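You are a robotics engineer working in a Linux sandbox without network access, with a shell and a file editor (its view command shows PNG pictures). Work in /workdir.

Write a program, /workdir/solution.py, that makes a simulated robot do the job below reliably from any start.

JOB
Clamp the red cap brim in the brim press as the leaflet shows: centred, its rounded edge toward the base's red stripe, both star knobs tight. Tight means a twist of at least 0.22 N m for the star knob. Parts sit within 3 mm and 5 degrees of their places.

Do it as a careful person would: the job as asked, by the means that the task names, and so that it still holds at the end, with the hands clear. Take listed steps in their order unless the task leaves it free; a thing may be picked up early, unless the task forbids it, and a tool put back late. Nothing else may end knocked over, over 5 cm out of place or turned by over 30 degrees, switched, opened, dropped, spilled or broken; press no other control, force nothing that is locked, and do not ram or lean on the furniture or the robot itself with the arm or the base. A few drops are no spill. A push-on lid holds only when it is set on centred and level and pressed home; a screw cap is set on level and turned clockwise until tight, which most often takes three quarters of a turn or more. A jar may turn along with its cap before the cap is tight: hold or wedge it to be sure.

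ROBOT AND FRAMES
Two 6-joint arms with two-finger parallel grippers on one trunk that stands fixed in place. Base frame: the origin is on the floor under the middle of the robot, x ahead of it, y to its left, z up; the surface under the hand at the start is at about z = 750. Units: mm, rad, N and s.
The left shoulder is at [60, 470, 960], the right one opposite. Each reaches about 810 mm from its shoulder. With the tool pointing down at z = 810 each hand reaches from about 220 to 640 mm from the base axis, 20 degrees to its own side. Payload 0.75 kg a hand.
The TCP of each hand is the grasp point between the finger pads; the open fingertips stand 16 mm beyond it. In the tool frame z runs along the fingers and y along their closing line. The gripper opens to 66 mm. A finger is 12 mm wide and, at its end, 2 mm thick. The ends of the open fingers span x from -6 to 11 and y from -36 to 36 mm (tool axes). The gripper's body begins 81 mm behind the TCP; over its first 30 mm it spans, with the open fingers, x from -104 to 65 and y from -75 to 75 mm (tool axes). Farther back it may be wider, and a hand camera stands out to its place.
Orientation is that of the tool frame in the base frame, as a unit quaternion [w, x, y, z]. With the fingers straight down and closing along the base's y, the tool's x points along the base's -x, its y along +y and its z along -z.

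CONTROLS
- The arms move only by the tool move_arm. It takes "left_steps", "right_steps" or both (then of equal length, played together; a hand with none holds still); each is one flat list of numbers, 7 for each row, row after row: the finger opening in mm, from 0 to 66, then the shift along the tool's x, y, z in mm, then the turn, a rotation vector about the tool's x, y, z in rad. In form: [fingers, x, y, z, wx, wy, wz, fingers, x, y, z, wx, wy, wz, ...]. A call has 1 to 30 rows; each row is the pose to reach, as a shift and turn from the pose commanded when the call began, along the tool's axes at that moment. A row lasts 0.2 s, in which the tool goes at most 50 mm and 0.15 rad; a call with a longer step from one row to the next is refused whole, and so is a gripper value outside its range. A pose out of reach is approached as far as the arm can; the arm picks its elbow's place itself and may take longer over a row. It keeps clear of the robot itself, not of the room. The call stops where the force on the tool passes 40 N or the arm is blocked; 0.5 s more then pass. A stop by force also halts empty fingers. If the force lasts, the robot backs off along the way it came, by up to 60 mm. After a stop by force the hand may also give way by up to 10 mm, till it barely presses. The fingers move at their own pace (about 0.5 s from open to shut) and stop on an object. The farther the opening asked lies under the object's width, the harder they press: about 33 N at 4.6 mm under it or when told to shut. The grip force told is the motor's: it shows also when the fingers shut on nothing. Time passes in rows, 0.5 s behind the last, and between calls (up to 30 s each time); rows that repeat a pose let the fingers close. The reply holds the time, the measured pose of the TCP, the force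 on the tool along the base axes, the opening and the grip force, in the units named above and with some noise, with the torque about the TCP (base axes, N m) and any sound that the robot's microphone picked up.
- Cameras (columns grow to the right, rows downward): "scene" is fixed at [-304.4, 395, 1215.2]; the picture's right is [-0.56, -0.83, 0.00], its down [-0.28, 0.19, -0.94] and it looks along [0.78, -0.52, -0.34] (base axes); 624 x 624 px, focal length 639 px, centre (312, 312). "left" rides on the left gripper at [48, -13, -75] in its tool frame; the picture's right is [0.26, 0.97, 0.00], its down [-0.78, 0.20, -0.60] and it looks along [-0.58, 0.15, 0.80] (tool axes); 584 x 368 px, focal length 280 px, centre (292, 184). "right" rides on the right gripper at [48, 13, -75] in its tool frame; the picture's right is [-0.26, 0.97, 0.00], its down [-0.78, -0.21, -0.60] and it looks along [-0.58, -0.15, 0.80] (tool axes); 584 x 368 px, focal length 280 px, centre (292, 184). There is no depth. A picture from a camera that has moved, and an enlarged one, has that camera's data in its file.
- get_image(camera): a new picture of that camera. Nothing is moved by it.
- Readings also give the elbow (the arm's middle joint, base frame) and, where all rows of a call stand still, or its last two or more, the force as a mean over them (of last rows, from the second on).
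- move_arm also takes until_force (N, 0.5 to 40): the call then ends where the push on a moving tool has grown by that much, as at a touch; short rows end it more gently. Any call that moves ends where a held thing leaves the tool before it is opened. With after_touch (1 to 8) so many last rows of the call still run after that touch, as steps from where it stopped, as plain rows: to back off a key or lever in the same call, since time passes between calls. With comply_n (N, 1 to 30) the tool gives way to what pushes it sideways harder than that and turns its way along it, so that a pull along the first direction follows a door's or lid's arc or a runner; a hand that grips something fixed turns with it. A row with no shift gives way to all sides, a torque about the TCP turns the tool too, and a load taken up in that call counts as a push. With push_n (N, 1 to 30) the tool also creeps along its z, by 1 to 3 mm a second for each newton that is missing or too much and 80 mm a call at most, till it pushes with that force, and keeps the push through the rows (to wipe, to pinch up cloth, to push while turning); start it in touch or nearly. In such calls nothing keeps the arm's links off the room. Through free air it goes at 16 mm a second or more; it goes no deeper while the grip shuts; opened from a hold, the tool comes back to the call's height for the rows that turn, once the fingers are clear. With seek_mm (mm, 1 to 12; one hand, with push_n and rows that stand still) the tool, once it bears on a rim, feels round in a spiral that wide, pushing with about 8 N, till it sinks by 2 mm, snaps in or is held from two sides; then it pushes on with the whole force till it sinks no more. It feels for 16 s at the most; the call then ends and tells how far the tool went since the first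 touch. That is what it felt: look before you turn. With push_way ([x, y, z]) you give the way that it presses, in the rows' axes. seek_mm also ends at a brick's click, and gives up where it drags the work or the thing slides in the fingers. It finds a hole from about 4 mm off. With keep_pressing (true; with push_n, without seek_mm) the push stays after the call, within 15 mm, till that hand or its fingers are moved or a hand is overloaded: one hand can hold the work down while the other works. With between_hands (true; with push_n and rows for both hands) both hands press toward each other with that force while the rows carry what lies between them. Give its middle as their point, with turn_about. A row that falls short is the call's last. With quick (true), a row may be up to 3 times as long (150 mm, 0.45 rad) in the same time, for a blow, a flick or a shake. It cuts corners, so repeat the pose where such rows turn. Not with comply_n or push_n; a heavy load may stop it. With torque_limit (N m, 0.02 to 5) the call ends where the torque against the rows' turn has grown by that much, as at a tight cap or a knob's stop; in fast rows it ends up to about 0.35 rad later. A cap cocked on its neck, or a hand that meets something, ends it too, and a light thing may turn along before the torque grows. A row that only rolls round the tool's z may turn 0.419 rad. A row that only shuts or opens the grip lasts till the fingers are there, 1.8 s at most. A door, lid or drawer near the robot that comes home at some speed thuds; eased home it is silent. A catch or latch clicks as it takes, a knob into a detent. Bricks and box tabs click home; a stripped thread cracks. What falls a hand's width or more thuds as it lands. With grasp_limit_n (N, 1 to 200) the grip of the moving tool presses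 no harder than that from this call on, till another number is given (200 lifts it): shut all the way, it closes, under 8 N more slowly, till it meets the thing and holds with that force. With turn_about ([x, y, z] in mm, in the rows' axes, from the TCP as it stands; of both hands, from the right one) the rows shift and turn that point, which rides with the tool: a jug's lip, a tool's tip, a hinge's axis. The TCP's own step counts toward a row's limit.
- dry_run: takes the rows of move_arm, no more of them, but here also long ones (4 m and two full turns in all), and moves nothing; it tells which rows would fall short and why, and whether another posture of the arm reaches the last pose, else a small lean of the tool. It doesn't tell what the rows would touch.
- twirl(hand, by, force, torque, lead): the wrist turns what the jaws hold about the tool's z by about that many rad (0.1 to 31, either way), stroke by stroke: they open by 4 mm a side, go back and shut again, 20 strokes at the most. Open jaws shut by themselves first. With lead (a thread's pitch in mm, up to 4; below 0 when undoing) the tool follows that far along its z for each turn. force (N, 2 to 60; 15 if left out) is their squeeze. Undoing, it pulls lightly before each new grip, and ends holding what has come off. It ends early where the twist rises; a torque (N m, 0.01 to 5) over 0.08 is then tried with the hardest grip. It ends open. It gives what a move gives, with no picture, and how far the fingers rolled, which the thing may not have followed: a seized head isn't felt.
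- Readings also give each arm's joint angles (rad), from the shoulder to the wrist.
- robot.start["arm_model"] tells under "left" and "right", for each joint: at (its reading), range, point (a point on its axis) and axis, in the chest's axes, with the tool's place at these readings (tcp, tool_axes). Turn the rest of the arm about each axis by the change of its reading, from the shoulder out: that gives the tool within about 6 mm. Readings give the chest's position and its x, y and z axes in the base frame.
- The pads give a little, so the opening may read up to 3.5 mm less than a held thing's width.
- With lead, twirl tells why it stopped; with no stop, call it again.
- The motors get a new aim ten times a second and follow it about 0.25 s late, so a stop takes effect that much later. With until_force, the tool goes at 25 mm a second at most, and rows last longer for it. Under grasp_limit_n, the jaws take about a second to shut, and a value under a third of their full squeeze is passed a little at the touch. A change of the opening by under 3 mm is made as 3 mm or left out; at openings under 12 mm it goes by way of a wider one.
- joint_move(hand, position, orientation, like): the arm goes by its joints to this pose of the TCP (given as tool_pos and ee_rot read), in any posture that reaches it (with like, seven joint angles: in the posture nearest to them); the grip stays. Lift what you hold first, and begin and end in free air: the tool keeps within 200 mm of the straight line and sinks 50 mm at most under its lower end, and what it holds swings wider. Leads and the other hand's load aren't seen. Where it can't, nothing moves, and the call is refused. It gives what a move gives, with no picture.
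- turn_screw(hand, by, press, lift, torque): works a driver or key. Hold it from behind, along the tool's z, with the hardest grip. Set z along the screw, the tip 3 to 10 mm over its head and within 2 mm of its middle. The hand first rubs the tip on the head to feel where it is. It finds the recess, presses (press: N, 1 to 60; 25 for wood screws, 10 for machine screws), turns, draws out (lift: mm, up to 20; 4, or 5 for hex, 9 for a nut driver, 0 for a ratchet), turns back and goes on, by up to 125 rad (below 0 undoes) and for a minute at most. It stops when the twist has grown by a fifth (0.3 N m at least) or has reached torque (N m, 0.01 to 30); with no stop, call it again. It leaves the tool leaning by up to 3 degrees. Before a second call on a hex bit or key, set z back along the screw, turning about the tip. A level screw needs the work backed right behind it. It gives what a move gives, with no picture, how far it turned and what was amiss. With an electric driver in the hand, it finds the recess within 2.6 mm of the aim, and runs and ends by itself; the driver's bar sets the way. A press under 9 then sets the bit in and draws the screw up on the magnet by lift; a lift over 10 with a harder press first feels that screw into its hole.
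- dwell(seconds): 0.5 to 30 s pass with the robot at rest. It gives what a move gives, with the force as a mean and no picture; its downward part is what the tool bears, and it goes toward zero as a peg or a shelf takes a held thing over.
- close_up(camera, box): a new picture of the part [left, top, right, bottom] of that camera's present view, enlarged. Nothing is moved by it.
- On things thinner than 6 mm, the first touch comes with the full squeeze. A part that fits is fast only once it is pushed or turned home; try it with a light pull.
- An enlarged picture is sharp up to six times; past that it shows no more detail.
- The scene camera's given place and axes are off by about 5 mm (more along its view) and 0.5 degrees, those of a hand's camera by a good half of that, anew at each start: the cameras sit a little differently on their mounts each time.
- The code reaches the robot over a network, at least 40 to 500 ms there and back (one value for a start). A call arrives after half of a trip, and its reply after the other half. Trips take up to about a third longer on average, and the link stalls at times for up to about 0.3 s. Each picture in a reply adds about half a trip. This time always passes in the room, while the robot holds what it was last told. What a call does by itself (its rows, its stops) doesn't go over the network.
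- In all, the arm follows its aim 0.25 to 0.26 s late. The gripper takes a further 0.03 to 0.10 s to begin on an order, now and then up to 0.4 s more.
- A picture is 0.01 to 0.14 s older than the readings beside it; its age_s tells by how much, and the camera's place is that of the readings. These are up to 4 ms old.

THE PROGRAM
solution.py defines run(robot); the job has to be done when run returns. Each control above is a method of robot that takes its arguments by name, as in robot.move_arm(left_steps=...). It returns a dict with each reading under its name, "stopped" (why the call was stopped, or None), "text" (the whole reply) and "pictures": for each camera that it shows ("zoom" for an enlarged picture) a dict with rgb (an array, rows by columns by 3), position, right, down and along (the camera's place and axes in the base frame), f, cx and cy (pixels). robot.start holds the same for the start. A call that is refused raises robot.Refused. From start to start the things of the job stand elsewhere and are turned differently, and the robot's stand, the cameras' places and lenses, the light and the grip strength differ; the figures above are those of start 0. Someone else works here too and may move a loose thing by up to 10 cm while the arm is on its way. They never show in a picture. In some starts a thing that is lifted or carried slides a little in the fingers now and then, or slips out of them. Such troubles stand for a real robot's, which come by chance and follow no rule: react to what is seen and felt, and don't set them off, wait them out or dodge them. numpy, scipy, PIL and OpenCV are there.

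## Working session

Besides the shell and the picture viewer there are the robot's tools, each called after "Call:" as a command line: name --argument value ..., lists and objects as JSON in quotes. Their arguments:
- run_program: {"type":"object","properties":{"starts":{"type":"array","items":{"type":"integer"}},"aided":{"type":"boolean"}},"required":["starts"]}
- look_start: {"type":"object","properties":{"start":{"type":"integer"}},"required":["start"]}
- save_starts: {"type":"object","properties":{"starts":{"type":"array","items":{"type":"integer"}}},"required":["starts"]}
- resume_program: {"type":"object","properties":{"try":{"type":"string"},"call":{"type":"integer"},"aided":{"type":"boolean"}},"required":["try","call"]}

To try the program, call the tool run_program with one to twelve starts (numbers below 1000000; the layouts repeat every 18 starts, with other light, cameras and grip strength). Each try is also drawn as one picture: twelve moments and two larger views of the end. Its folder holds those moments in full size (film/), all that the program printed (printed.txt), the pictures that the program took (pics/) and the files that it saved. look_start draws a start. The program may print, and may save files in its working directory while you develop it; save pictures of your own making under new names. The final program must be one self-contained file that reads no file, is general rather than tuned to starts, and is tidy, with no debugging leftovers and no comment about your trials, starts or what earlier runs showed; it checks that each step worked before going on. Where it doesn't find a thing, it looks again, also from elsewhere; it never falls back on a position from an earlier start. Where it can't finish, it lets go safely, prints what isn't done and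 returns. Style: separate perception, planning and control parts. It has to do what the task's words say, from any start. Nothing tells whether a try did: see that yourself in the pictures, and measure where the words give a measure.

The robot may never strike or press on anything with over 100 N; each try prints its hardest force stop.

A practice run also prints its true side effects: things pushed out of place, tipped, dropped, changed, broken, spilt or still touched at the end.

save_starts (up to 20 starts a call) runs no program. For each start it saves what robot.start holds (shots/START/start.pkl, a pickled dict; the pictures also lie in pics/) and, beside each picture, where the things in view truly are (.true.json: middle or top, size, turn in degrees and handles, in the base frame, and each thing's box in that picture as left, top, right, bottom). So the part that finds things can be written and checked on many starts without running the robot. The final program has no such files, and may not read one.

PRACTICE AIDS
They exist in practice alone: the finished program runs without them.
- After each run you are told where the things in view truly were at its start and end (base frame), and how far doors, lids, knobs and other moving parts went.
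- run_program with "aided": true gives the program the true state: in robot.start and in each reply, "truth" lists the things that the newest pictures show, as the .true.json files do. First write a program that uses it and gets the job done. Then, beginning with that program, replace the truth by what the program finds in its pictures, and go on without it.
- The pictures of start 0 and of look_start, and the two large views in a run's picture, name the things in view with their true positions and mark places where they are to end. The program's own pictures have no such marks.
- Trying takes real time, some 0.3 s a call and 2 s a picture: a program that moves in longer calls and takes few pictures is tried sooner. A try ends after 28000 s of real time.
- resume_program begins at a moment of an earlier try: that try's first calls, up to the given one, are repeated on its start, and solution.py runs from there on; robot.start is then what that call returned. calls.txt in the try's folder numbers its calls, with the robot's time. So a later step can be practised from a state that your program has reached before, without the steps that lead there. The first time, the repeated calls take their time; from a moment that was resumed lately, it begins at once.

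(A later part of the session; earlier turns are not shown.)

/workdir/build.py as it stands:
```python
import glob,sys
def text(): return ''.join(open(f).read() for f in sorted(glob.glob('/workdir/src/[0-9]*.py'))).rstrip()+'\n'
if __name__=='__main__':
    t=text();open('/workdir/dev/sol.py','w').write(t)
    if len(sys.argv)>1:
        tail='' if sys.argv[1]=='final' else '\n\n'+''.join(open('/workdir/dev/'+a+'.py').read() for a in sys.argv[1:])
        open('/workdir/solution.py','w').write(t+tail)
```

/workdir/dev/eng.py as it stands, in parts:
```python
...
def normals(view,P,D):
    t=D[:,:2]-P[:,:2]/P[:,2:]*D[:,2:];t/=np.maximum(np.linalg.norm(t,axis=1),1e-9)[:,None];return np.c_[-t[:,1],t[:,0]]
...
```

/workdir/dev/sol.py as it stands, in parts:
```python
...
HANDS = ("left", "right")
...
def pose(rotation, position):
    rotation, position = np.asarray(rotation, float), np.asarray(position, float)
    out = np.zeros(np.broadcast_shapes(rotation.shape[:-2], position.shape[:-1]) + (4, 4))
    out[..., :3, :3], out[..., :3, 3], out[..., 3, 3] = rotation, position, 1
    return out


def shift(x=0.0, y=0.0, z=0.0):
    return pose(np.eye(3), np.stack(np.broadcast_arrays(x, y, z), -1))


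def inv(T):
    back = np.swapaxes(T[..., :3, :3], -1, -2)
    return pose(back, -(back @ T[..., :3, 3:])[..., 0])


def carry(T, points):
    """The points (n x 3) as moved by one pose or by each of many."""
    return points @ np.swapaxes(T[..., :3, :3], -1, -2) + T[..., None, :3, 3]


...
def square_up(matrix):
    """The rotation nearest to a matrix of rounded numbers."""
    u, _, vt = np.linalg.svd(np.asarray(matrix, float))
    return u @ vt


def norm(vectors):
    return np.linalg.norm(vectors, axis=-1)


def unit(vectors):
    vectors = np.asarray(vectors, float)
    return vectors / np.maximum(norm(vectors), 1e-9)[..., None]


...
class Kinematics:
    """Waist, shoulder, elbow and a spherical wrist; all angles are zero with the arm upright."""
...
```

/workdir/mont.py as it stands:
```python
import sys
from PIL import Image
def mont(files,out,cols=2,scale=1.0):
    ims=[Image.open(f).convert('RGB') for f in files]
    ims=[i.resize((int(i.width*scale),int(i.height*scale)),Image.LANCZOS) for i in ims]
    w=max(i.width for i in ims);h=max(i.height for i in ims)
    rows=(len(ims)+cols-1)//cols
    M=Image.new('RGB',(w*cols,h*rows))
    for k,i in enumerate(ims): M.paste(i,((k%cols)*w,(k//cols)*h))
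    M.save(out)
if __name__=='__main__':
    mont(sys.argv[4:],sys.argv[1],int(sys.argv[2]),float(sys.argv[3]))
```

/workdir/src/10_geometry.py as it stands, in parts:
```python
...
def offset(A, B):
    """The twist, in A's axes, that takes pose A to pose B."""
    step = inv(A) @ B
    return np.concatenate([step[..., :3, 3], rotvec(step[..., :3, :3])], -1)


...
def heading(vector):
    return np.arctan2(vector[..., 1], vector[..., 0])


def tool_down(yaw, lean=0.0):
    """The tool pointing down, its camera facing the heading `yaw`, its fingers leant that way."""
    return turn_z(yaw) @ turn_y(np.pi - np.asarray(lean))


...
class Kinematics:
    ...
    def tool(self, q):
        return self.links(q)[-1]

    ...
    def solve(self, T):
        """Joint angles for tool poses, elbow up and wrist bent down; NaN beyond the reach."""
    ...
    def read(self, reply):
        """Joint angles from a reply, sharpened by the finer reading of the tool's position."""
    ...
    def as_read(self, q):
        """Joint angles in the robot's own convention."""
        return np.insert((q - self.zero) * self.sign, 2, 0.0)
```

View /workdir/v/a.png

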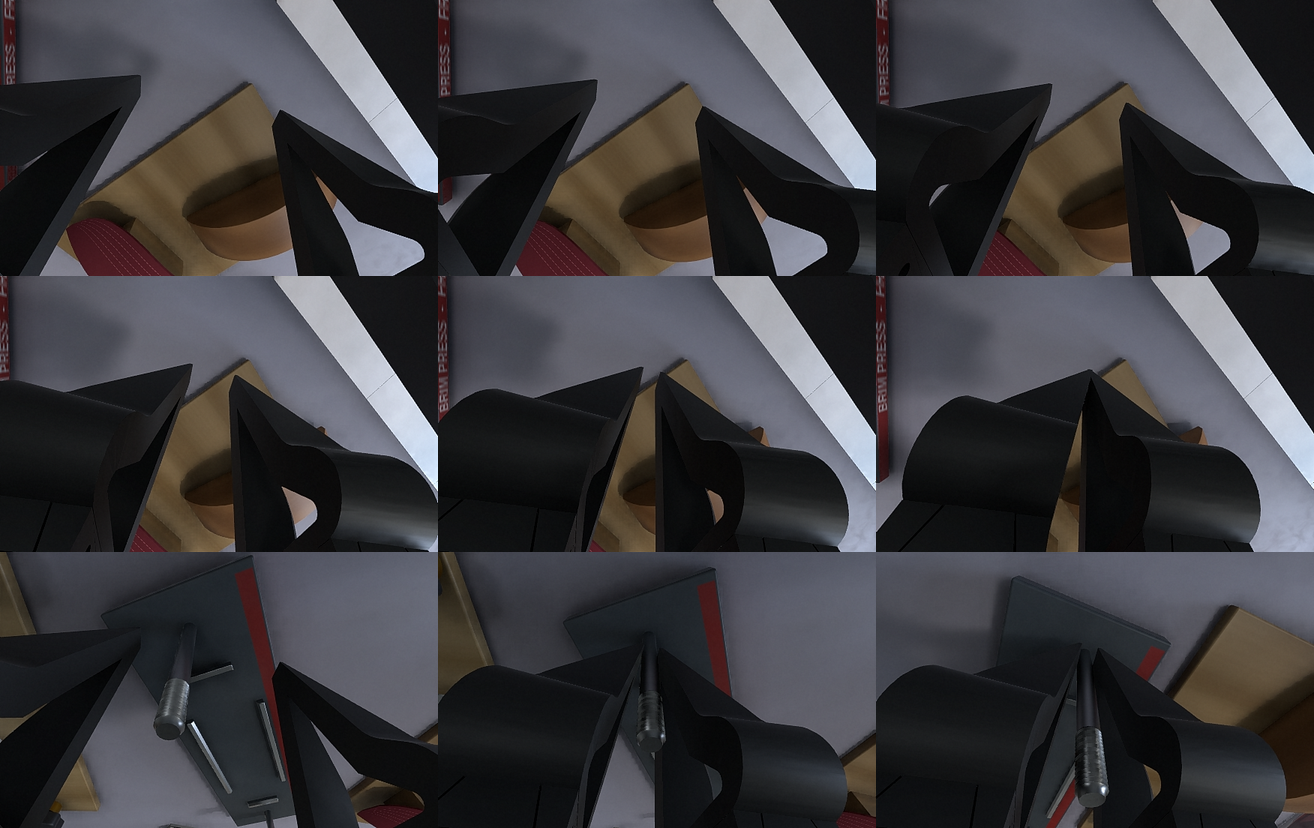

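```bash
cd /workdir && cat > src/20_shapes.py <<'E'

# ======================================================================================
# Geometry: the shapes of the things (origin under the middle, long side along x)
# ======================================================================================

class Mesh:
    """A solid made of lofts. A loft is a stack of outlines; a hollow one closes on itself."""

    def __init__(self, *lofts, hollow=()):
        vertices, faces = [], []
        for outlines, looped in [(a, False) for a in lofts] + [(a, True) for a in hollow]:
            outlines = np.asarray(outlines, float)
            index = np.arange(outlines[..., 0].size).reshape(outlines.shape[:2])
            a, d = (index, np.roll(index, -1, 0)) if looped else (index[:-1], index[1:])
            b, c = np.roll(a, -1, 1), np.roll(d, -1, 1)
            corners = [(a, b, c), (a, c, d)]
            if not looped:
                first, last = index[0], index[-1]
                corners += [(first[0], first[2:], first[1:-1]), (last[0], last[1:-1], last[2:])]
            triangles = np.vstack([np.stack(np.broadcast_arrays(*three), -1).reshape(-1, 3)
                                   for three in corners])
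            points = outlines.reshape(-1, 3)
            if np.linalg.det(points[triangles] - points.mean(0)).sum() < 0:
                triangles = triangles[:, ::-1]
            faces.append(triangles + sum(map(len, vertices)))
            vertices.append(points)
        self.vertices, self.faces = np.vstack(vertices), np.vstack(faces)
        self.middle = (self.vertices.min(0) + self.vertices.max(0)) / 2
        self.radius = norm(self.vertices - self.middle).max()
        a, b, c = np.moveaxis(self.vertices[self.faces], 1, 0)
        self.areas, self.normals = norm(np.cross(b - a, c - a)) / 2, unit(np.cross(b - a, c - a))
        sides = np.sort(self.faces[:, [0, 1, 1, 2, 2, 0]].reshape(-1, 2), 1)
        order = np.lexsort(sides.T)
        pairs = (order // 3).reshape(-1, 2)
        bend = (self.normals[pairs[:, 0]] * self.normals[pairs[:, 1]]).sum(1)
        bent = bend < 0.99999
        self.edges, self.edge_faces = sides[order[::2]][bent], pairs[bent]
        self.creased = bend[bent] < 0.8

    def scatter(self, count):
        """Points spread evenly over the surface, and the normals there."""
        steps = np.arange(count) + 0.5
        face = np.searchsorted(np.cumsum(self.areas), steps / count * self.areas.sum())
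        u, v = np.sqrt(steps * 0.7548777 % 1)[:, None], (steps * 0.5698403 % 1)[:, None]
        a, b, c = np.moveaxis(self.vertices[self.faces[face]], 1, 0)
        return a + u * (b - a) + u * v * (c - b), self.normals[face]


def stack(*levels):
    """A loft of rectangles, each given as (z, x from, x to, y from, y to)."""
    return [[(a, c, z), (b, c, z), (b, d, z), (a, d, z)] for z, a, b, c, d in levels]


def block(half_x, half_y, bottom, top, x=0.0, y=0.0):
    return stack(*[(z, x - half_x, x + half_x, y - half_y, y + half_y) for z in (bottom, top)])


def ribbon(x, half_y, bottom, top):
    """A loft along x of upright rectangles."""
    x, y, bottom, top = np.broadcast_arrays(x, half_y, bottom, top)
    return np.stack([np.c_[x, -y, bottom], np.c_[x, y, bottom], np.c_[x, y, top], np.c_[x, -y, top]], 1)


def lathe(profile, sides=32, x=0.0, y=0.0):
    """A turned loft from (radius, z) pairs; a third number is the height of six lobes."""
    angle = np.arange(sides) * 2 * np.pi / sides
    rings = [(radius + sum(lobes) * np.cos(6 * angle), z) for radius, z, *lobes in profile]
    return [np.c_[x + r * np.cos(angle), y + r * np.sin(angle), np.full(sides, z)] for r, z in rings]


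def tube(outer, inner, height, outer_chamfer, inner_chamfer):
    a, b = outer_chamfer, inner_chamfer
    return lathe([(outer - a, 0), (outer, a), (outer, height - a), (outer - a, height),
                  (inner + b, height), (inner, height - b), (inner, b), (inner + b, 0)])


PLATE_TOP, STUD_X, STUD_TOP = 14.0, 112.0, 93.0
BAR_BOTTOM, BAR_TOP = 29.0, 43.0
SLEEVE_LENGTH, WASHER_THICKNESS, KNOB_HEIGHT = 54.0, 3.0, 26.0
BOARD_TOP = 8.0


def base_mesh():
    lofts = [block(135, 42, 0, PLATE_TOP), block(130, 4.5, PLATE_TOP, PLATE_TOP + 0.1, y=-36)]
    for side in (-1, 1):
        lofts += [lathe([(3.8, PLATE_TOP), (3.9, STUD_TOP - 1), (2.9, STUD_TOP)], 20, x=side * STUD_X),
                  block(50, 1.9, PLATE_TOP, PLATE_TOP + 4.5, y=side * 26.8),
                  block(1.9, 16, PLATE_TOP, PLATE_TOP + 4.5, x=side * 83.5)]
    return Mesh(*lofts)


def lower_mould_mesh():
    x = 95 * np.sin(np.linspace(-1, 1, 25) * np.arcsin(79.6 / 95))
    return Mesh(ribbon(x, 23, 0, np.sqrt(95 ** 2 - x ** 2) - 45))


def upper_mould_mesh():
    x = np.linspace(-69.7, 69.7, 19)
    arch = np.r_[0, np.sqrt(98 ** 2 - x ** 2) - 68.9, 0]
    holes = [lathe([(4.7, BAR_TOP - 0.05), (4.7, BAR_TOP + 0.02)], 20, x=side * STUD_X) for side in (-1, 1)]
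    return Mesh(block(130, 20, BAR_BOTTOM, BAR_TOP),
                ribbon(np.r_[-77.2, x, 77.2], 20.05, arch, BAR_BOTTOM + 0.5), *holes)


def brim_mesh():
    """A curved shell; the rounded edge is toward -y and the section at x = 0 is centred."""
    t = np.sin(np.linspace(-1, 1, 41) * np.pi / 2)
    angle = t * np.arcsin(76.2 / 97.7)
    front = 38.7 - 67.8 * np.maximum(1 - np.abs(t) ** 2.52, 0) ** (1 / 2.17)
    back = 29.2 + 9.8 * t ** 2

    def edge(y, radius):
        return np.c_[radius * np.sin(angle), y, radius * np.cos(angle) - 59.9]

    return Mesh(np.stack([edge(front, 95.3), edge(back, 95.3), edge(back, 97.7), edge(front, 97.7)], 1))


def knob_mesh():
    star = lathe([(9.9, 9.5), (17.35, 12.8, 1.5), (17.35, 22.8, 1.5), (16.2, 24, 1.4), (3, KNOB_HEIGHT)], 48)
    return Mesh(star, hollow=[lathe([(9.4, 0), (9.9, 0.5), (9.9, 9.5), (4.3, 9.5), (4.3, 1), (5.3, 0)], 24)])


def finger_mesh(side, levels, margin=0.0):
    """One finger in the tool's axes with the gripper shut."""
    return Mesh(stack(*[(z + margin * (z > 0), a - margin, b + margin, side * (c - margin), side * (d + margin))
                        for z, a, b, c, d in levels]))


FINGER_TIP = [(16, -1.8, 8.2, -0.1, 1.5), (-36, -20, 18.4, 4.9, 25)]
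FINGER_ROOT = [(-36.1, -22, 19, 5, 47), (-42, -28, 26, 5.5, 47), (-52, -32, 30, 6.5, 47), (-82, -32, 30, 9, 47)]

E
python build.py && cd dev && cat > dv.py <<'E'
"""dev helpers"""
from sol import *
import pickle,glob,json,os,sys,time
np.set_printoptions(precision=2,suppress=True,linewidth=220)
def load(run):
    run=run if run[0]=='/' else '/workdir/runs/'+run
    log=pickle.load(open(run+'/log.pkl','rb'))
    fs=sorted([f for f in glob.glob(run+'/pics/*.png') if not f.split('/')[-1].startswith('000_')],key=lambda f:int(f.split('/')[-1].split('_')[0]))
    k=0
    for c,p in log[0][2]['pictures'].items(): p['file']=run+f'/pics/000_{c}.png'
    for e in log[1:]:
        for c,p in e[2]['pictures'].items(): p['file']=fs[k]; k+=1
    return log
def rgb(p): return cv2.imread(p['file'])[:,:,::-1].copy()
def save(ims,out='a',cols=2):
    h=max(i.shape[0] for i in ims);w=max(i.shape[1] for i in ims);M=np.zeros((h*((len(ims)+cols-1)//cols),w*cols,3),'uint8')
    for k,i in enumerate(ims): M[k//cols*h:k//cols*h+i.shape[0],k%cols*w:k%cols*w+i.shape[1]]=i
    cv2.imwrite(f'/workdir/v/{out}.png',M[:,:,::-1])
E
python - <<'E'
from dv import *
l=load('007_start5');last=l[0][2];ims=[]
K=Kinematics(last,'left');p=last['pictures']['left'];M=inv(K.start_tool)@pose(square_up(np.transpose([p['right'],p['down'],p['along']])),p['position'])
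for n,k,r,t in l[1:]:
    if 'left_opening' in r: last=r
    if n=='get_image' and k['camera']=='left' and len(ims)<6:
        im=np.clip(rgb(r['pictures']['left'])*2.,0,255).astype('uint8');m=np.zeros(im.shape[:2],'uint8')
        for s in(1,-1):
            me=finger_mesh(s,FINGER_TIP+FINGER_ROOT,1.5);P=carry(inv(M)@shift(y=s*last['left_opening']/2),me.vertices);uv=P[:,:2]/np.maximum(P[:,2:],1)*279.6+(291.5,183.5)
            for f in me.faces: cv2.fillConvexPoly(m,uv[f].round().astype(np.int32),1)
        cv2.drawContours(im,cv2.findContours(m,cv2.RETR_LIST,1)[0],-1,(0,255,0));ims.append(im)
save([ims[i] for i in (0,2,3,5)])
E
```

```text
(no output)
```

View /workdir/v/a.png

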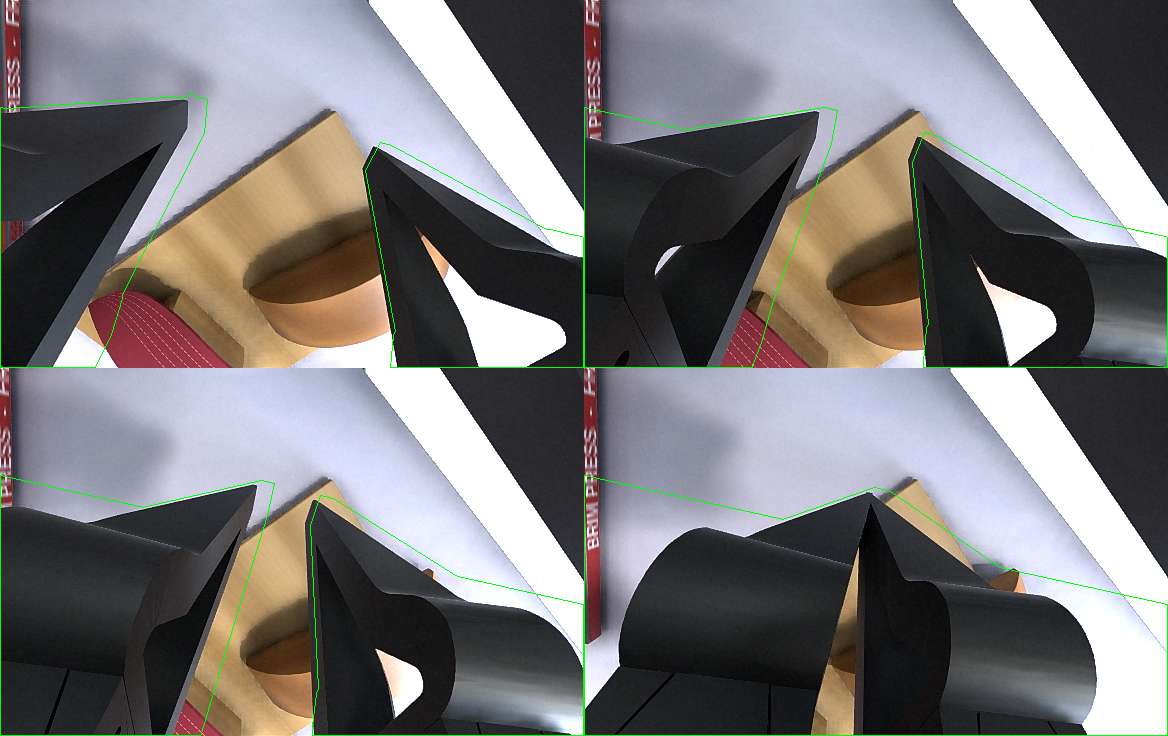

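```bash
cd /workdir && sed -i 's/^FINGER_ROOT = .*/FINGER_ROOT = [(-36.1, -21, 19, 5, 27), (-42, -27, 23.5, 5.5, 27), (-52, -32, 26, 6.5, 27), (-82, -32, 26, 9, 27)]/' src/20_shapes.py && cat > dev/log.py <<'E'
import pickle as _pickle, time as _time
class Log:
    def __init__(s,robot):
        s.r=robot;s.start=robot.start;s.Refused=robot.Refused;s.log=[('start',{},s.strip(robot.start),None)];s.tag=None
    def strip(s,r):
        r=dict(r);r['pictures']={k:{a:b for a,b in p.items() if a!='rgb'} for k,p in r['pictures'].items()};return r
    def __getattr__(s,n):
        def f(**k):
            try: r=getattr(s.r,n)(**k)
            except s.Refused as e:
                s.log.append((n,k,{'refused':str(e),'pictures':{}},s.tag)); raise
            s.log.append((n,k,s.strip(r),s.tag)); return r
        return f
    def save(s): _pickle.dump(s.log,open('log.pkl','wb'))
E
cat > dev/x_survey.py <<'E'
def survey_views(start,count=7):
    gx,gy=np.meshgrid(np.arange(170,700,25.),np.arange(-440,480,25.));P=np.c_[gx.ravel(),gy.ravel(),np.full(gx.size,760.)]
    Q={};V={}
    for h,s in zip(HANDS,(1,-1)):
        K=Kinematics(start,h);p=start['pictures'][h];M=inv(K.start_tool)@pose(square_up(np.transpose([p['right'],p['down'],p['along']])),p['position'])
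        m=np.ones((368,584),'uint8')
        for sd in(1,-1):
            me=finger_mesh(sd,FINGER_TIP+FINGER_ROOT,2);W=carry(inv(M)@shift(y=sd*33),me.vertices);uv=W[:,:2]/np.maximum(W[:,2:],1)*279.6+(291.5,183.5)
            for f in me.faces: cv2.fillConvexPoly(m,uv[f].round().astype(np.int32),0)
        m[:8]=m[-8:]=0;m[:,:8]=m[:,-8:]=0
        x,y,yaw,lean=[a.ravel() for a in np.meshgrid([240,310,380,450,520],s*np.arange(-40,440,70.),np.arange(12)*np.pi/6,[-.5,-.25,0])]
        T=shift(x,y,1010.)@tool_down(yaw,lean);q=K.solve(T);ok=((q>K.low+.15)&(q<K.high-.15)).all(1)&(q[:,2]>.6)&(q[:,4]>.5)
        q,T=q[ok],T[ok];C=carry(inv(T@M),P);uv=C[...,:2]/np.maximum(C[...,2:],1)*279.6+(291.5,183.5)
        u,v=np.clip(uv[...,0],0,583).astype(int),np.clip(uv[...,1],0,367).astype(int)
        V[h]=m[v,u]*np.minimum(1,(400/norm(C))**3);Q[h]=q
    need=np.ones(len(P));out={h:[] for h in HANDS}
    for i in range(count):
        for h in HANDS:
            k=np.argmax(V[h]@need);need*=1-.6*V[h][k];out[h].append(Q[h][k])
    return out,need.reshape(gx.shape)
def run(robot):
    robot=Log(robot)
    try:
        views,_=survey_views(robot.start);K={h:Kinematics(robot.start,h) for h in HANDS};aim={}
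        park={h:K[h].solve(shift(300,s*440,1110)@tool_down(0)) for h,s in zip(HANDS,(1,-1))}
        for h in HANDS:
            T=K[h].tool(park[h]);x,y,z,w=Rotation.from_matrix(T[:3,:3]).as_quat()
            robot.joint_move(hand=h,position=T[:3,3].tolist(),orientation=[w,x,y,z],like=K[h].as_read(park[h]).tolist());aim[h]=park[h]
        robot.get_image(camera='scene')
        def go(h,q):
            f=np.linspace(0,1,200)[:,None];qs=aim[h]+f*(q-aim[h]);T=K[h].tool(qs);d=offset(T[:-1],T[1:]);c=np.r_[0,np.cumsum(np.maximum(norm(d[:,:3])/44,norm(d[:,3:])/.135))]
            n=int(np.ceil(c[-1]));qs=aim[h]+np.interp(np.arange(1,n+1)/n*c[-1],c,f[:,0])[:,None]*(q-aim[h])
            for part in np.array_split(qs,int(np.ceil(n/20))):
                rows=offset(K[h].tool(aim[h]),K[h].tool(part));r=robot.move_arm(**{h+'_steps':np.c_[np.full(len(rows),66),rows].ravel().tolist()});aim[h]=part[-1]
                if r['stopped']: print(r['stopped'])
            lag=aim[h]-K[h].read(r)
            if np.abs(lag).max()>.05: print('lag',lag)
        for h in HANDS:
            todo=list(views[h])
            while todo:
                k=np.argmin([np.abs(q-aim[h]).max() for q in todo]);go(h,todo.pop(k));robot.get_image(camera=h)
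            go(h,park[h])
    finally: robot.save()
E
python build.py log x_survey && python - <<'E'
import pickle,time,sys;sys.path.insert(0,'/workdir')
from solution import *
np.set_printoptions(precision=2,suppress=True,linewidth=220)
s=pickle.load(open('shots/1/start.pkl','rb'));t=time.time();o,n=survey_views(s);print(time.time()-t)
for h in HANDS:
    for q in o[h]: T=Kinematics(s,h).tool(q);print(h,T[:3,3],np.degrees(heading(-T[:3,0])).round(),np.degrees(np.arccos(-T[2,2])).round(),q)
print((n[::2,::2].T*10).astype(int))
E
```

```text
0.1479353904724121
left [ 380.  380. 1010.] -90.0 0.0 [-0.27  0.12  1.63 -0.    1.39  1.3 ]
left [ 240.   30. 1010.] 0.0 14.0 [-1.09  0.7   0.84 -0.22  1.71 -1.11]
left [ 450.  380. 1010.] 180.0 29.0 [-0.3   0.06  1.78  0.19  0.83  2.75]
left [ 520.  380. 1010.] 180.0 29.0 [-0.24  0.28  1.53  0.15  0.86  2.83]
left [ 380.  240. 1010.] -90.0 0.0 [-0.62  0.32  1.38 -0.    1.44  0.95]
left [ 310.  310. 1010.] -90.0 29.0 [-0.8   0.22  1.6   0.34  1.69  0.75]
left [ 520.  240. 1010.] 60.0 29.0 [-0.28  0.85  0.64 -0.49  1.75 -1.39]
right [ 380. -380. 1010.] 90.0 0.0 [ 0.27  0.12  1.63  0.    1.39 -1.3 ]
right [ 520. -170. 1010.] 180.0 29.0 [ 0.69  0.6   1.06 -0.35  1.11 -2.36]
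right [ 310. -310. 1010.] 120.0 29.0 [ 0.88  0.09  1.75 -0.47  1.5  -1.14]
right [ 240.  -30. 1010.] -0.0 14.0 [1.09 0.7  0.84 0.22 1.71 1.11]
right [ 520. -380. 1010.] 180.0 29.0 [ 0.24  0.28  1.53 -0.15  0.86 -2.83]
right [ 380. -380. 1010.] 90.0 14.0 [ 0.41  0.18  1.58 -0.23  1.48 -1.13]
right [ 240. -100. 1010.] -0.0 14.0 [1.02 0.46 1.21 0.21 1.6  1.01]
[[2 1 0 0 0 0 0 0 1 1 4 4 1 2 1 1 0 1 5]
 [2 1 0 0 0 0 0 0 0 0 0 0 0 0 1 0 0 0 4]
 [0 0 0 0 0 0 0 0 0 0 0 0 0 0 0 0 0 0 1]
 [0 0 0 0 0 0 0 0 0 0 0 0 0 0 0 0 0 0 0]
 [0 0 0 0 0 0 0 0 0 0 0 0 0 0 0 0 0 0 0]
 [0 0 0 0 0 0 0 0 0 0 0 0 0 0 0 0 0 0 1]
 [1 0 0 0 0 0 0 0 0 0 0 0 0 0 0 0 0 0 0]
 [0 0 0 0 0 0 0 0 0 0 0 0 0 0 0 0 0 0 0]
 [0 0 0 0 0 0 0 0 0 0 0 0 0 0 0 0 0 0 0]
 [0 0 0 0 0 0 0 0 0 0 0 0 0 0 0 0 0 0 0]
 [3 1 0 1 2 0 0 0 1 0 0 0 1 1 2 0 0 0 3]]
```

```bash
cd /workdir && python - <<'E'
s=open('dev/x_survey.py').read()
s=s.replace("""    need=np.ones(len(P));out={h:[] for h in HANDS}
    for i in range(count):
        for h in HANDS:
""","""    out={h:[] for h in HANDS}
    for h,s in zip(HANDS,(1,-1)):
        need=np.exp(-((P[:,0]-420)/230)**2-((P[:,1]-s*150)/260)**2)
        for i in range(count):
""").replace("np.arange(-40,440,70.)","np.arange(-40,340,60.)").replace("count=7","count=6").replace("1-.6*V","1-.5*V")
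open('dev/x_survey.py','w').write(s)
E
python build.py log x_survey && python - <<'E'
import pickle,time,sys;sys.path.insert(0,'/workdir')
from solution import *
np.set_printoptions(precision=2,suppress=True,linewidth=220)
s=pickle.load(open('shots/1/start.pkl','rb'));t=time.time();o,n=survey_views(s);print(time.time()-t)
for h in HANDS:
    for q in o[h]: T=Kinematics(s,h).tool(q);print(h,T[:3,3],np.degrees(heading(-T[:3,0])).round(),np.degrees(np.arccos(-T[2,2])).round(),q)
print((n[::2,::2].T*100).astype(int))
E
```

```text
0.18187165260314941
left [ 450.  200. 1010.] 180.0 29.0 [-0.74  0.35  1.42  0.39  1.02  2.25]
left [ 450.  140. 1010.] 120.0 29.0 [-0.63  0.43  1.32 -0.24  0.95 -2.62]
left [ 380.  200. 1010.] -120.0 29.0 [-0.91  0.51  1.2   0.46  1.63  1.16]
left [ 380.  200. 1010.] -60.0 14.0 [-0.74  0.57  1.04  0.08  1.76  0.32]
left [ 450.  260. 1010.] 120.0 29.0 [-0.36  0.24  1.57 -0.38  0.97 -2.29]
left [ 240.   20. 1010.] -30.0 14.0 [-1.13  0.84  0.61 -0.15  1.9  -0.64]
right [ 450. -140. 1010.] -150.0 29.0 [ 0.74  0.41  1.34 -0.13  0.9  -2.86]
right [ 450. -140. 1010.] -90.0 29.0 [0.54 0.54 1.15 0.45 1.21 2.  ]
right [ 450. -140. 1010.] -120.0 29.0 [0.63 0.43 1.32 0.24 0.95 2.62]
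right [ 450. -140. 1010.] 180.0 29.0 [ 0.84  0.5   1.22 -0.41  1.11 -2.17]
right [ 520. -320. 1010.] -180.0 29.0 [ 0.39  0.34  1.45 -0.23  0.9  -2.65]
right [ 240.  -20. 1010.] 30.0 14.0 [1.13 0.84 0.61 0.15 1.9  0.64]
[[ 8 13 17 22 11 12 12 12  8  7  4  4  2  2  2  1  0  0  0]
 [13 14 27 13  4  4  7  3  6  6  7 12  8  5  3  2  1  0  0]
 [11  7  3  3  2  2  2  2  3  3  4 16 11  5  4  2  1  0  0]
 [12  7  2  2  1  1  3  4  4  3 12  9  9  7  5  3  1  0  0]
 [27  7  5  2  3  1  3  2  2  4 12  6  5 10  6  4  2  0  0]
 [18  7  5  6  3  3  6  2  2  4  6  6  9  7  6  4  2  0  0]
 [27  6  5  8 10  2  5  3  2  4  7 12  6  5  3  4  2  0  0]
 [23  4  6  7  9 20  5  3  2  9  5  6  6  5  4  2  1  0  0]
 [ 9  8  5 12  7  7  4  1  3  5 10  9  8  5  3  2  1  0  0]
 [ 6 10  7  8 10  5 11  5  5  9  9  9  6  4  3  2  1  0  0]
 [ 8 13  8 11  7  7 16  7 14 12 10  7  5  3  2  1  0  0  0]]
```

Call:
run_program --starts '[18,19,20,21,22,23,24,25,26]' --aided true

```text
start 18: the program ran to its end; ended at 66 s after 32 calls; force stops 0; side effects: none; picture: runs/009_start18/film.png
truly, at the start (base frame, mm): press base middle [319.0, 32.0, 796.0], turned 8.0 degrees; lower mould middle [274.0, 193.0, 783.0], turned -143.0 degrees; cap brim middle [418.0, 207.0, 788.0], turned -90.0 degrees; upper mould middle [365.0, -345.0, 780.0], turned 0.0 degrees; stop sleeve middle [449.0, -298.0, 785.0], turned -87.0 degrees; washer middle [345.0, -225.0, 769.0], turned -90.0 degrees; stop sleeve middle [472.0, -241.0, 785.0], turned 0.0 degrees; washer middle [345.0, -280.0, 769.0], turned -90.0 degrees; star knob middle [404.0, -281.0, 771.0], turned -76.0 degrees; star knob middle [252.0, -187.0, 763.0], turned 0.0 degrees; clamp board middle [365.0, -285.0, 761.0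], turned -90.0 degrees; brim board middle [358.0, 207.0, 777.0], turned -90.0 degrees; cap brush middle [459.0, -478.0, 766.0], turned -62.0 degrees; brim press leaflet middle [694.0, -10.0, 883.0], turned -78.0 degrees
truly, at the end (base frame, mm): press base middle [319.0, 32.0, 796.0], turned 8.0 degrees; lower mould middle [274.0, 193.0, 783.0], turned -143.0 degrees; cap brim middle [418.0, 207.0, 788.0], turned -90.0 degrees; upper mould middle [365.0, -345.0, 780.0], turned 0.0 degrees; stop sleeve middle [449.0, -298.0, 785.0], turned -87.0 degrees; washer middle [345.0, -225.0, 769.0], turned -90.0 degrees; stop sleeve middle [472.0, -241.0, 785.0], turned 0.0 degrees; washer middle [345.0, -280.0, 769.0], turned -90.0 degrees; star knob middle [404.0, -281.0, 771.0], turned -76.0 degrees; star knob middle [252.0, -187.0, 763.0], turned 0.0 degrees; box lid middle [513.0, 458.0, 850.0], turned -88.0 degrees; baseball cap middle [544.0, 455.0, 824.0], its own corners [[415.0, 534.0, 788.0], [415.0, 391.0, 777.0], [623.0, 380.0, 810.0], [620.0, 516.0, 832.0]], 71% lying open; baseball cap middle [522.0, 464.0, 799.0], its own corners [[373.0, 530.0, 765.0], [383.0, 380.0, 763.0], [593.0, 388.0, 765.0], [650.0, 557.0, 812.0]], 68% lying open; baseball cap middle [519.0, 464.0, 796.0], its own corners [[383.0, 536.0, 756.0], [389.0, 382.0, 756.0], [597.0, 403.0, 764.0], [598.0, 539.0, 766.0]], 70% lying open; cap brush middle [459.0, -478.0, 766.0], turned -62.0 degrees; storage box middle [513.0, 458.0, 800.0], turned -88.0 degrees
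truly, parts that move: lint roller roll turns from 0 (shut) to 360 (open) degrees: 0 at the start, 0 to 0 on the way, 0 at the end

start 19: the program ran to its end; ended at 53 s after 32 calls; force stops 0; side effects: none; picture: runs/009_start19/film.png
truly, at the start (base frame, mm): press base middle [411.0, -74.0, 796.0], turned -178.0 degrees; lower mould middle [391.0, 305.0, 780.0], turned 178.0 degrees; cap brim middle [505.0, 201.0, 788.0], turned -92.0 degrees; upper mould middle [465.0, -345.0, 780.0], turned 0.0 degrees; stop sleeve middle [621.0, -249.0, 777.0], turned 126.0 degrees; washer middle [445.0, -225.0, 769.0], turned -90.0 degrees; stop sleeve middle [640.0, -197.0, 760.0], turned 79.0 degrees; washer middle [445.0, -280.0, 769.0], turned -90.0 degrees; star knob middle [561.0, -186.0, 763.0], turned -73.0 degrees; star knob middle [365.0, -280.0, 771.0], turned -90.0 degrees; brim board middle [445.0, 204.0, 777.0], turned -92.0 degrees; clamp board middle [465.0, -285.0, 761.0], turned -90.0 degrees; cap brush middle [559.0, -478.0, 766.0], turned -62.0 degrees
truly, at the end (base frame, mm): press base middle [411.0, -74.0, 796.0], turned -178.0 degrees; lower mould middle [391.0, 305.0, 780.0], turned 178.0 degrees; cap brim middle [505.0, 201.0, 788.0], turned -92.0 degrees; upper mould middle [465.0, -345.0, 780.0], turned 0.0 degrees; stop sleeve middle [621.0, -249.0, 777.0], turned 126.0 degrees; washer middle [445.0, -225.0, 769.0], turned -90.0 degrees; stop sleeve middle [640.0, -197.0, 760.0], turned 79.0 degrees; washer middle [445.0, -280.0, 769.0], turned -90.0 degrees; star knob middle [561.0, -186.0, 763.0], turned -73.0 degrees; star knob middle [365.0, -280.0, 771.0], turned -90.0 degrees; box lid middle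 [613.0, 458.0, 850.0], turned -88.0 degrees; clamp board middle [465.0, -285.0, 761.0], turned -90.0 degrees; baseball cap middle [644.0, 455.0, 824.0], its own corners [[515.0, 534.0, 788.0], [515.0, 391.0, 777.0], [723.0, 380.0, 810.0], [720.0, 516.0, 832.0]], 71% lying open; baseball cap middle [622.0, 464.0, 799.0], its own corners [[473.0, 530.0, 765.0], [483.0, 380.0, 763.0], [693.0, 388.0, 765.0], [750.0, 557.0, 812.0]], 68% lying open; baseball cap middle [619.0, 464.0, 796.0], its own corners [[483.0, 536.0, 756.0], [489.0, 382.0, 756.0], [697.0, 403.0, 764.0], [698.0, 539.0, 766.0]], 70% lying open; cap brush middle [559.0, -478.0, 766.0], turned -62.0 degrees
truly, parts that move: lint roller roll turns from 0 (shut) to 360 (open) degrees: 0 at the start, 0 to 0 on the way, 0 at the end

start 20: the program ran to its end; ended at 55 s after 31 calls; force stops 0; side effects: none; picture: runs/009_start20/film.png
truly, at the start (base frame, mm): press base middle [397.0, 67.0, 796.0], turned -19.0 degrees; lower mould middle [280.0, 342.0, 783.0], turned 96.0 degrees; cap brim middle [477.0, 322.0, 788.0], turned -79.0 degrees; upper mould middle [429.0, -222.0, 780.0], turned 3.0 degrees; stop sleeve middle [501.0, -128.0, 785.0], turned -119.0 degrees; washer middle [402.0, -103.0, 769.0], turned -87.0 degrees; stop sleeve middle [550.0, -163.0, 785.0], turned -174.0 degrees; washer middle [405.0, -158.0, 769.0], turned -87.0 degrees; star knob middle [347.0, -99.0, 771.0], turned 31.0 degrees; star knob middle [325.0, -162.0, 771.0], turned -87.0 degrees; clamp board middle [425.0, -162.0, 761.0], turned -87.0 degrees; brim board middle [418.0, 310.0, 777.0], turned -79.0 degrees; cap brush middle [509.0, -378.0, 766.0], turned -62.0 degrees
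truly, at the end (base frame, mm): press base middle [397.0, 67.0, 796.0], turned -19.0 degrees; lower mould middle [280.0, 342.0, 783.0], turned 96.0 degrees; cap brim middle [477.0, 322.0, 788.0], turned -79.0 degrees; upper mould middle [429.0, -222.0, 780.0], turned 3.0 degrees; stop sleeve middle [501.0, -128.0, 785.0], turned -119.0 degrees; washer middle [402.0, -103.0, 769.0], turned -87.0 degrees; stop sleeve middle [550.0, -163.0, 785.0], turned -174.0 degrees; washer middle [405.0, -158.0, 769.0], turned -87.0 degrees; star knob middle [347.0, -99.0, 771.0], turned 31.0 degrees; star knob middle [325.0, -162.0, 771.0], turned -87.0 degrees; box lid middle [563.0, 558.0, 850.0], turned -88.0 degrees; brim board middle [418.0, 310.0, 777.0], turned -79.0 degrees; cap brush middle [509.0, -378.0, 766.0], turned -62.0 degrees; baseball cap middle [594.0, 554.0, 824.0], its own corners [[465.0, 634.0, 788.0], [465.0, 491.0, 777.0], [673.0, 480.0, 810.0], [670.0, 616.0, 832.0]], 71% lying open; lint roller roll middle [522.0, -557.0, 776.0], turned to 0.0 degrees (shut 0.0, open 360.0); baseball cap middle [572.0, 564.0, 799.0], its own corners [[423.0, 630.0, 765.0], [433.0, 480.0, 763.0], [643.0, 488.0, 765.0], [700.0, 657.0, 812.0]], 68% lying open
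truly, parts that move: lint roller roll turns from 0 (shut) to 360 (open) degrees: 0 at the start, 0 to 0 on the way, 0 at the end

start 21: the program ran to its end; ended at 57 s after 33 calls; force stops 0; side effects: none; picture: runs/009_start21/film.png
truly, at the start (base frame, mm): press base middle [473.0, 55.0, 796.0], turned 180.0 degrees; lower mould middle [364.0, 341.0, 783.0], turned -132.0 degrees; cap brim middle [529.0, 365.0, 788.0], turned -85.0 degrees; upper mould middle [426.0, -175.0, 780.0], turned 4.0 degrees; stop sleeve middle [518.0, -91.0, 785.0], turned -66.0 degrees; washer middle [397.0, -57.0, 769.0], turned -86.0 degrees; stop sleeve middle [448.0, -83.0, 785.0], turned -64.0 degrees; washer middle [401.0, -112.0, 769.0], turned -86.0 degrees; star knob middle [585.0, -58.0, 765.0], turned 6.0 degrees; star knob middle [315.0, -47.0, 771.0], turned -87.0 degrees; brim board middle [470.0, 360.0, 777.0], turned -85.0 degrees; clamp board middle [422.0, -116.0, 761.0], turned -86.0 degrees
truly, at the end (base frame, mm): press base middle [473.0, 55.0, 796.0], turned 180.0 degrees; lower mould middle [364.0, 341.0, 783.0], turned -132.0 degrees; cap brim middle [529.0, 365.0, 788.0], turned -85.0 degrees; upper mould middle [426.0, -175.0, 780.0], turned 4.0 degrees; stop sleeve middle [518.0, -91.0, 785.0], turned -66.0 degrees; washer middle [397.0, -57.0, 769.0], turned -86.0 degrees; stop sleeve middle [448.0, -83.0, 785.0], turned -64.0 degrees; washer middle [401.0, -112.0, 769.0], turned -86.0 degrees; star knob middle [585.0, -58.0, 765.0], turned 6.0 degrees; star knob middle [315.0, -47.0, 771.0], turned -87.0 degrees; brim board middle [470.0, 360.0, 777.0], turned -85.0 degrees; lint roller roll middle [572.0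, -507.0, 776.0], turned to 0.0 degrees (shut 0.0, open 360.0); box lid middle [613.0, 608.0, 850.0], turned -88.0 degrees; cap brush middle [559.0, -328.0, 766.0], turned -62.0 degrees; lint roller middle [565.0, -558.0, 776.0], turned 82.0 degrees
truly, parts that move: lint roller roll turns from 0 (shut) to 360 (open) degrees: 0 at the start, 0 to 0 on the way, 0 at the end

start 22: the program ran to its end; ended at 51 s after 32 calls; force stops 0; side effects: none; picture: runs/009_start22/film.png
truly, at the start (base frame, mm): press base middle [349.0, 113.0, 796.0], turned -112.0 degrees; lower mould middle [259.0, 390.0, 783.0], turned -145.0 degrees; cap brim middle [430.0, 365.0, 788.0], turned -90.0 degrees; upper mould middle [365.0, -195.0, 780.0], turned 0.0 degrees; stop sleeve middle [295.0, -132.0, 785.0], turned 46.0 degrees; washer middle [345.0, -75.0, 769.0], turned -90.0 degrees; stop sleeve middle [521.0, -36.0, 777.0], turned -56.0 degrees; washer middle [345.0, -130.0, 769.0], turned -90.0 degrees; star knob middle [430.0, -95.0, 771.0], turned -176.0 degrees; star knob middle [209.0, -117.0, 763.0], turned 72.0 degrees; clamp board middle [365.0, -135.0, 761.0], turned -90.0 degrees; cap brush middle [459.0, -328.0, 766.0], turned -62.0 degrees; brim board middle [370.0, 365.0, 777.0], turned -90.0 degrees
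truly, at the end (base frame, mm): press base middle [349.0, 113.0, 796.0], turned -112.0 degrees; lower mould middle [259.0, 390.0, 783.0], turned -145.0 degrees; cap brim middle [430.0, 365.0, 788.0], turned -90.0 degrees; upper mould middle [365.0, -195.0, 780.0], turned 0.0 degrees; stop sleeve middle [295.0, -132.0, 785.0], turned 46.0 degrees; washer middle [345.0, -75.0, 769.0], turned -90.0 degrees; stop sleeve middle [521.0, -36.0, 777.0], turned -56.0 degrees; washer middle [345.0, -130.0, 769.0], turned -90.0 degrees; star knob middle [430.0, -95.0, 771.0], turned -176.0 degrees; star knob middle [209.0, -117.0, 763.0], turned 72.0 degrees; brim board middle [370.0, 365.0, 777.0], turned -90.0 degrees; box lid middle [513.0, 608.0, 850.0], turned -88.0 degrees; lint roller roll middle [472.0, -507.0, 776.0], turned to 0.0 degrees (shut 0.0, open 360.0); cap brush middle [459.0, -328.0, 766.0], turned -62.0 degrees; lint roller middle [465.0, -558.0, 776.0], turned 82.0 degrees; baseball cap middle [544.0, 605.0, 824.0], its own corners [[415.0, 684.0, 788.0], [415.0, 541.0, 777.0], [623.0, 530.0, 810.0], [620.0, 666.0, 832.0]], 71% lying open
truly, parts that move: lint roller roll turns from 0 (shut) to 360 (open) degrees: 0 at the start, 0 to 0 on the way, 0 at the end

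start 23: the program ran to its end; ended at 59 s after 33 calls; force stops 0; side effects: none; picture: runs/009_start23/film.png
truly, at the start (base frame, mm): press base middle [401.0, 8.0, 796.0], turned -150.0 degrees; lower mould middle [337.0, 297.0, 783.0], turned -19.0 degrees; cap brim middle [464.0, 246.0, 788.0], turned -101.0 degrees; upper mould middle [395.0, -280.0, 780.0], turned 4.0 degrees; stop sleeve middle [421.0, -194.0, 785.0], turned -128.0 degrees; washer middle [367.0, -162.0, 769.0], turned -86.0 degrees; stop sleeve middle [312.0, -239.0, 785.0], turned 11.0 degrees; washer middle [371.0, -216.0, 769.0], turned -86.0 degrees; star knob middle [282.0, -155.0, 771.0], turned 85.0 degrees; star knob middle [519.0, -170.0, 771.0], turned 154.0 degrees; clamp board middle [391.0, -220.0, 761.0], turned -86.0 degrees; brim board middle [405.0, 257.0, 777.0], turned -101.0 degrees; cap brush middle [509.0, -428.0, 766.0], turned -62.0 degrees; brim press leaflet middle [716.0, 133.0, 883.0], turned -106.0 degrees
truly, at the end (base frame, mm): press base middle [401.0, 8.0, 796.0], turned -150.0 degrees; lower mould middle [337.0, 297.0, 783.0], turned -19.0 degrees; cap brim middle [464.0, 246.0, 788.0], turned -101.0 degrees; upper mould middle [395.0, -280.0, 780.0], turned 4.0 degrees; stop sleeve middle [421.0, -194.0, 785.0], turned -128.0 degrees; washer middle [367.0, -162.0, 769.0], turned -86.0 degrees; stop sleeve middle [312.0, -239.0, 785.0], turned 11.0 degrees; washer middle [371.0, -216.0, 769.0], turned -86.0 degrees; star knob middle [282.0, -155.0, 771.0], turned 85.0 degrees; star knob middle [519.0, -170.0, 771.0], turned 154.0 degrees; box lid middle [563.0, 508.0, 850.0], turned -88.0 degrees; baseball cap middle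 [594.0, 505.0, 824.0], its own corners [[465.0, 584.0, 788.0], [465.0, 441.0, 777.0], [673.0, 430.0, 810.0], [670.0, 566.0, 832.0]], 71% lying open; cap brush middle [509.0, -428.0, 766.0], turned -62.0 degrees; baseball cap middle [572.0, 514.0, 799.0], its own corners [[423.0, 580.0, 765.0], [433.0, 430.0, 763.0], [643.0, 438.0, 765.0], [700.0, 607.0, 812.0]], 68% lying open; baseball cap middle [569.0, 514.0, 796.0], its own corners [[433.0, 586.0, 756.0], [439.0, 432.0, 756.0], [647.0, 453.0, 764.0], [648.0, 589.0, 766.0]], 70% lying open; brim board middle [405.0, 257.0, 777.0], turned -101.0 degrees
truly, parts that move: lint roller roll turns from 0 (shut) to 360 (open) degrees: 0 at the start, 0 to 0 on the way, 0 at the end

start 24: the program ran to its end; ended at 56 s after 33 calls; force stops 0; side effects: none; picture: runs/009_start24/film.png
truly, at the start (base frame, mm): press base middle [373.0, -7.0, 796.0], turned 158.0 degrees; lower mould middle [278.0, 306.0, 781.0], turned -88.0 degrees; cap brim middle [454.0, 201.0, 788.0], turned -86.0 degrees; upper mould middle [439.0, -332.0, 780.0], turned 7.0 degrees; stop sleeve middle [564.0, -227.0, 785.0], turned 70.0 degrees; washer middle [404.0, -216.0, 769.0], turned -83.0 degrees; stop sleeve middle [484.0, -219.0, 785.0], turned 97.0 degrees; washer middle [411.0, -270.0, 769.0], turned -83.0 degrees; star knob middle [304.0, -189.0, 765.0], turned -113.0 degrees; star knob middle [300.0, -286.0, 771.0], turned -140.0 degrees; brim board middle [395.0, 196.0, 777.0], turned -86.0 degrees; clamp board middle [431.0, -273.0, 761.0], turned -83.0 degrees
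truly, at the end (base frame, mm): press base middle [373.0, -7.0, 796.0], turned 158.0 degrees; lower mould middle [278.0, 306.0, 781.0], turned -88.0 degrees; cap brim middle [454.0, 201.0, 788.0], turned -86.0 degrees; upper mould middle [439.0, -332.0, 780.0], turned 7.0 degrees; stop sleeve middle [564.0, -227.0, 785.0], turned 70.0 degrees; washer middle [404.0, -216.0, 769.0], turned -83.0 degrees; stop sleeve middle [484.0, -219.0, 785.0], turned 97.0 degrees; washer middle [411.0, -270.0, 769.0], turned -83.0 degrees; star knob middle [304.0, -189.0, 765.0], turned -113.0 degrees; star knob middle [300.0, -286.0, 771.0], turned -140.0 degrees; box lid middle [563.0, 458.0, 850.0], turned -88.0 degrees; baseball cap middle [594.0, 455.0, 824.0], its own corners [[465.0, 534.0, 788.0], [465.0, 391.0, 777.0], [673.0, 380.0, 810.0], [670.0, 516.0, 832.0]], 71% lying open; baseball cap middle [572.0, 464.0, 799.0], its own corners [[423.0, 530.0, 765.0], [433.0, 380.0, 763.0], [643.0, 388.0, 765.0], [700.0, 557.0, 812.0]], 68% lying open; baseball cap middle [569.0, 464.0, 796.0], its own corners [[433.0, 536.0, 756.0], [439.0, 382.0, 756.0], [647.0, 403.0, 764.0], [648.0, 539.0, 766.0]], 70% lying open; cap brush middle [509.0, -478.0, 766.0], turned -62.0 degrees; clamp board middle [431.0, -273.0, 761.0], turned -83.0 degrees

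start 25: the program ran to its end; ended at 50 s after 31 calls; force stops 0; side effects: none; picture: runs/009_start25/film.png
truly, at the start (base frame, mm): press base middle [560.0, 68.0, 796.0], turned -115.0 degrees; lower mould middle [385.0, 303.0, 783.0], turned 70.0 degrees; cap brim middle [542.0, 322.0, 788.0], turned -92.0 degrees; upper mould middle [463.0, -248.0, 780.0], turned 1.0 degrees; stop sleeve middle [480.0, -161.0, 785.0], turned -14.0 degrees; washer middle [442.0, -128.0, 769.0], turned -89.0 degrees; stop sleeve middle [566.0, -192.0, 785.0], turned -143.0 degrees; washer middle [442.0, -183.0, 769.0], turned -89.0 degrees; star knob middle [272.0, -118.0, 763.0], turned 46.0 degrees; star knob middle [327.0, -184.0, 771.0], turned 130.0 degrees; brim board middle [482.0, 325.0, 777.0], turned -92.0 degrees; clamp board middle [463.0, -188.0, 761.0], turned -89.0 degrees
truly, at the end (base frame, mm): press base middle [560.0, 68.0, 796.0], turned -115.0 degrees; lower mould middle [385.0, 303.0, 783.0], turned 70.0 degrees; cap brim middle [542.0, 322.0, 788.0], turned -92.0 degrees; upper mould middle [463.0, -248.0, 780.0], turned 1.0 degrees; stop sleeve middle [480.0, -161.0, 785.0], turned -14.0 degrees; washer middle [442.0, -128.0, 769.0], turned -89.0 degrees; stop sleeve middle [566.0, -192.0, 785.0], turned -143.0 degrees; washer middle [442.0, -183.0, 769.0], turned -89.0 degrees; star knob middle [272.0, -118.0, 763.0], turned 46.0 degrees; star knob middle [327.0, -184.0, 771.0], turned 130.0 degrees; brim board middle [482.0, 325.0, 777.0], turned -92.0 degrees; box lid middle [613.0, 558.0, 850.0], turned -88.0 degrees; cap brush middle [559.0, -378.0, 766.0], turned -62.0 degrees; lint roller roll middle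 [572.0, -557.0, 776.0], turned to 0.0 degrees (shut 0.0, open 360.0); baseball cap middle [644.0, 555.0, 824.0], its own corners [[515.0, 634.0, 788.0], [515.0, 491.0, 777.0], [723.0, 480.0, 810.0], [720.0, 616.0, 832.0]], 71% lying open; baseball cap middle [622.0, 564.0, 799.0], its own corners [[473.0, 630.0, 765.0], [483.0, 480.0, 763.0], [693.0, 488.0, 765.0], [750.0, 657.0, 812.0]], 68% lying open
truly, parts that move: lint roller roll turns from 0 (shut) to 360 (open) degrees: 0 at the start, 0 to 0 on the way, 0 at the end

start 26: the program ran to its end; ended at 60 s after 31 calls; force stops 0; side effects: none; picture: runs/009_start26/film.png
truly, at the start (base frame, mm): press base middle [494.0, -26.0, 796.0], turned -165.0 degrees; lower mould middle [340.0, 217.0, 783.0], turned -44.0 degrees; cap brim middle [520.0, 207.0, 788.0], turned -88.0 degrees; upper mould middle [471.0, -334.0, 780.0], turned -4.0 degrees; stop sleeve middle [596.0, -155.0, 760.0], turned 178.0 degrees; washer middle [459.0, -213.0, 769.0], turned -94.0 degrees; stop sleeve middle [307.0, -199.0, 777.0], turned 9.0 degrees; washer middle [455.0, -268.0, 769.0], turned -94.0 degrees; star knob middle [379.0, -208.0, 771.0], turned -94.0 degrees; star knob middle [676.0, -285.0, 763.0], turned 13.0 degrees; brim board middle [460.0, 205.0, 777.0], turned -88.0 degrees; clamp board middle [475.0, -274.0, 761.0], turned -94.0 degrees
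truly, at the end (base frame, mm): press base middle [494.0, -26.0, 796.0], turned -165.0 degrees; lower mould middle [340.0, 217.0, 783.0], turned -44.0 degrees; cap brim middle [520.0, 207.0, 788.0], turned -88.0 degrees; upper mould middle [471.0, -334.0, 780.0], turned -4.0 degrees; stop sleeve middle [596.0, -155.0, 760.0], turned 178.0 degrees; washer middle [459.0, -213.0, 769.0], turned -94.0 degrees; stop sleeve middle [307.0, -199.0, 777.0], turned 9.0 degrees; washer middle [455.0, -268.0, 769.0], turned -94.0 degrees; star knob middle [379.0, -208.0, 771.0], turned -94.0 degrees; star knob middle [676.0, -285.0, 763.0], turned 13.0 degrees; box lid middle [613.0, 458.0, 850.0], turned -88.0 degrees; clamp board middle [475.0, -274.0, 761.0], turned -94.0 degrees; baseball cap middle [644.0, 454.0, 824.0], its own corners [[515.0, 534.0, 788.0], [515.0, 391.0, 777.0], [723.0, 380.0, 810.0], [720.0, 516.0, 832.0]], 71% lying open; baseball cap middle [622.0, 464.0, 799.0], its own corners [[473.0, 530.0, 765.0], [483.0, 380.0, 763.0], [693.0, 388.0, 765.0], [750.0, 557.0, 812.0]], 68% lying open; baseball cap middle [619.0, 464.0, 796.0], its own corners [[483.0, 536.0, 756.0], [489.0, 382.0, 756.0], [697.0, 403.0, 764.0], [698.0, 538.0, 766.0]], 70% lying open; cap brush middle [559.0, -478.0, 766.0], turned -62.0 degrees
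```

```bash
cd /workdir
python mont.py v/a.png 3 0.8 $(ls runs/009_start24/pics/*.png | tail -12)
```

```text
(no output)
```

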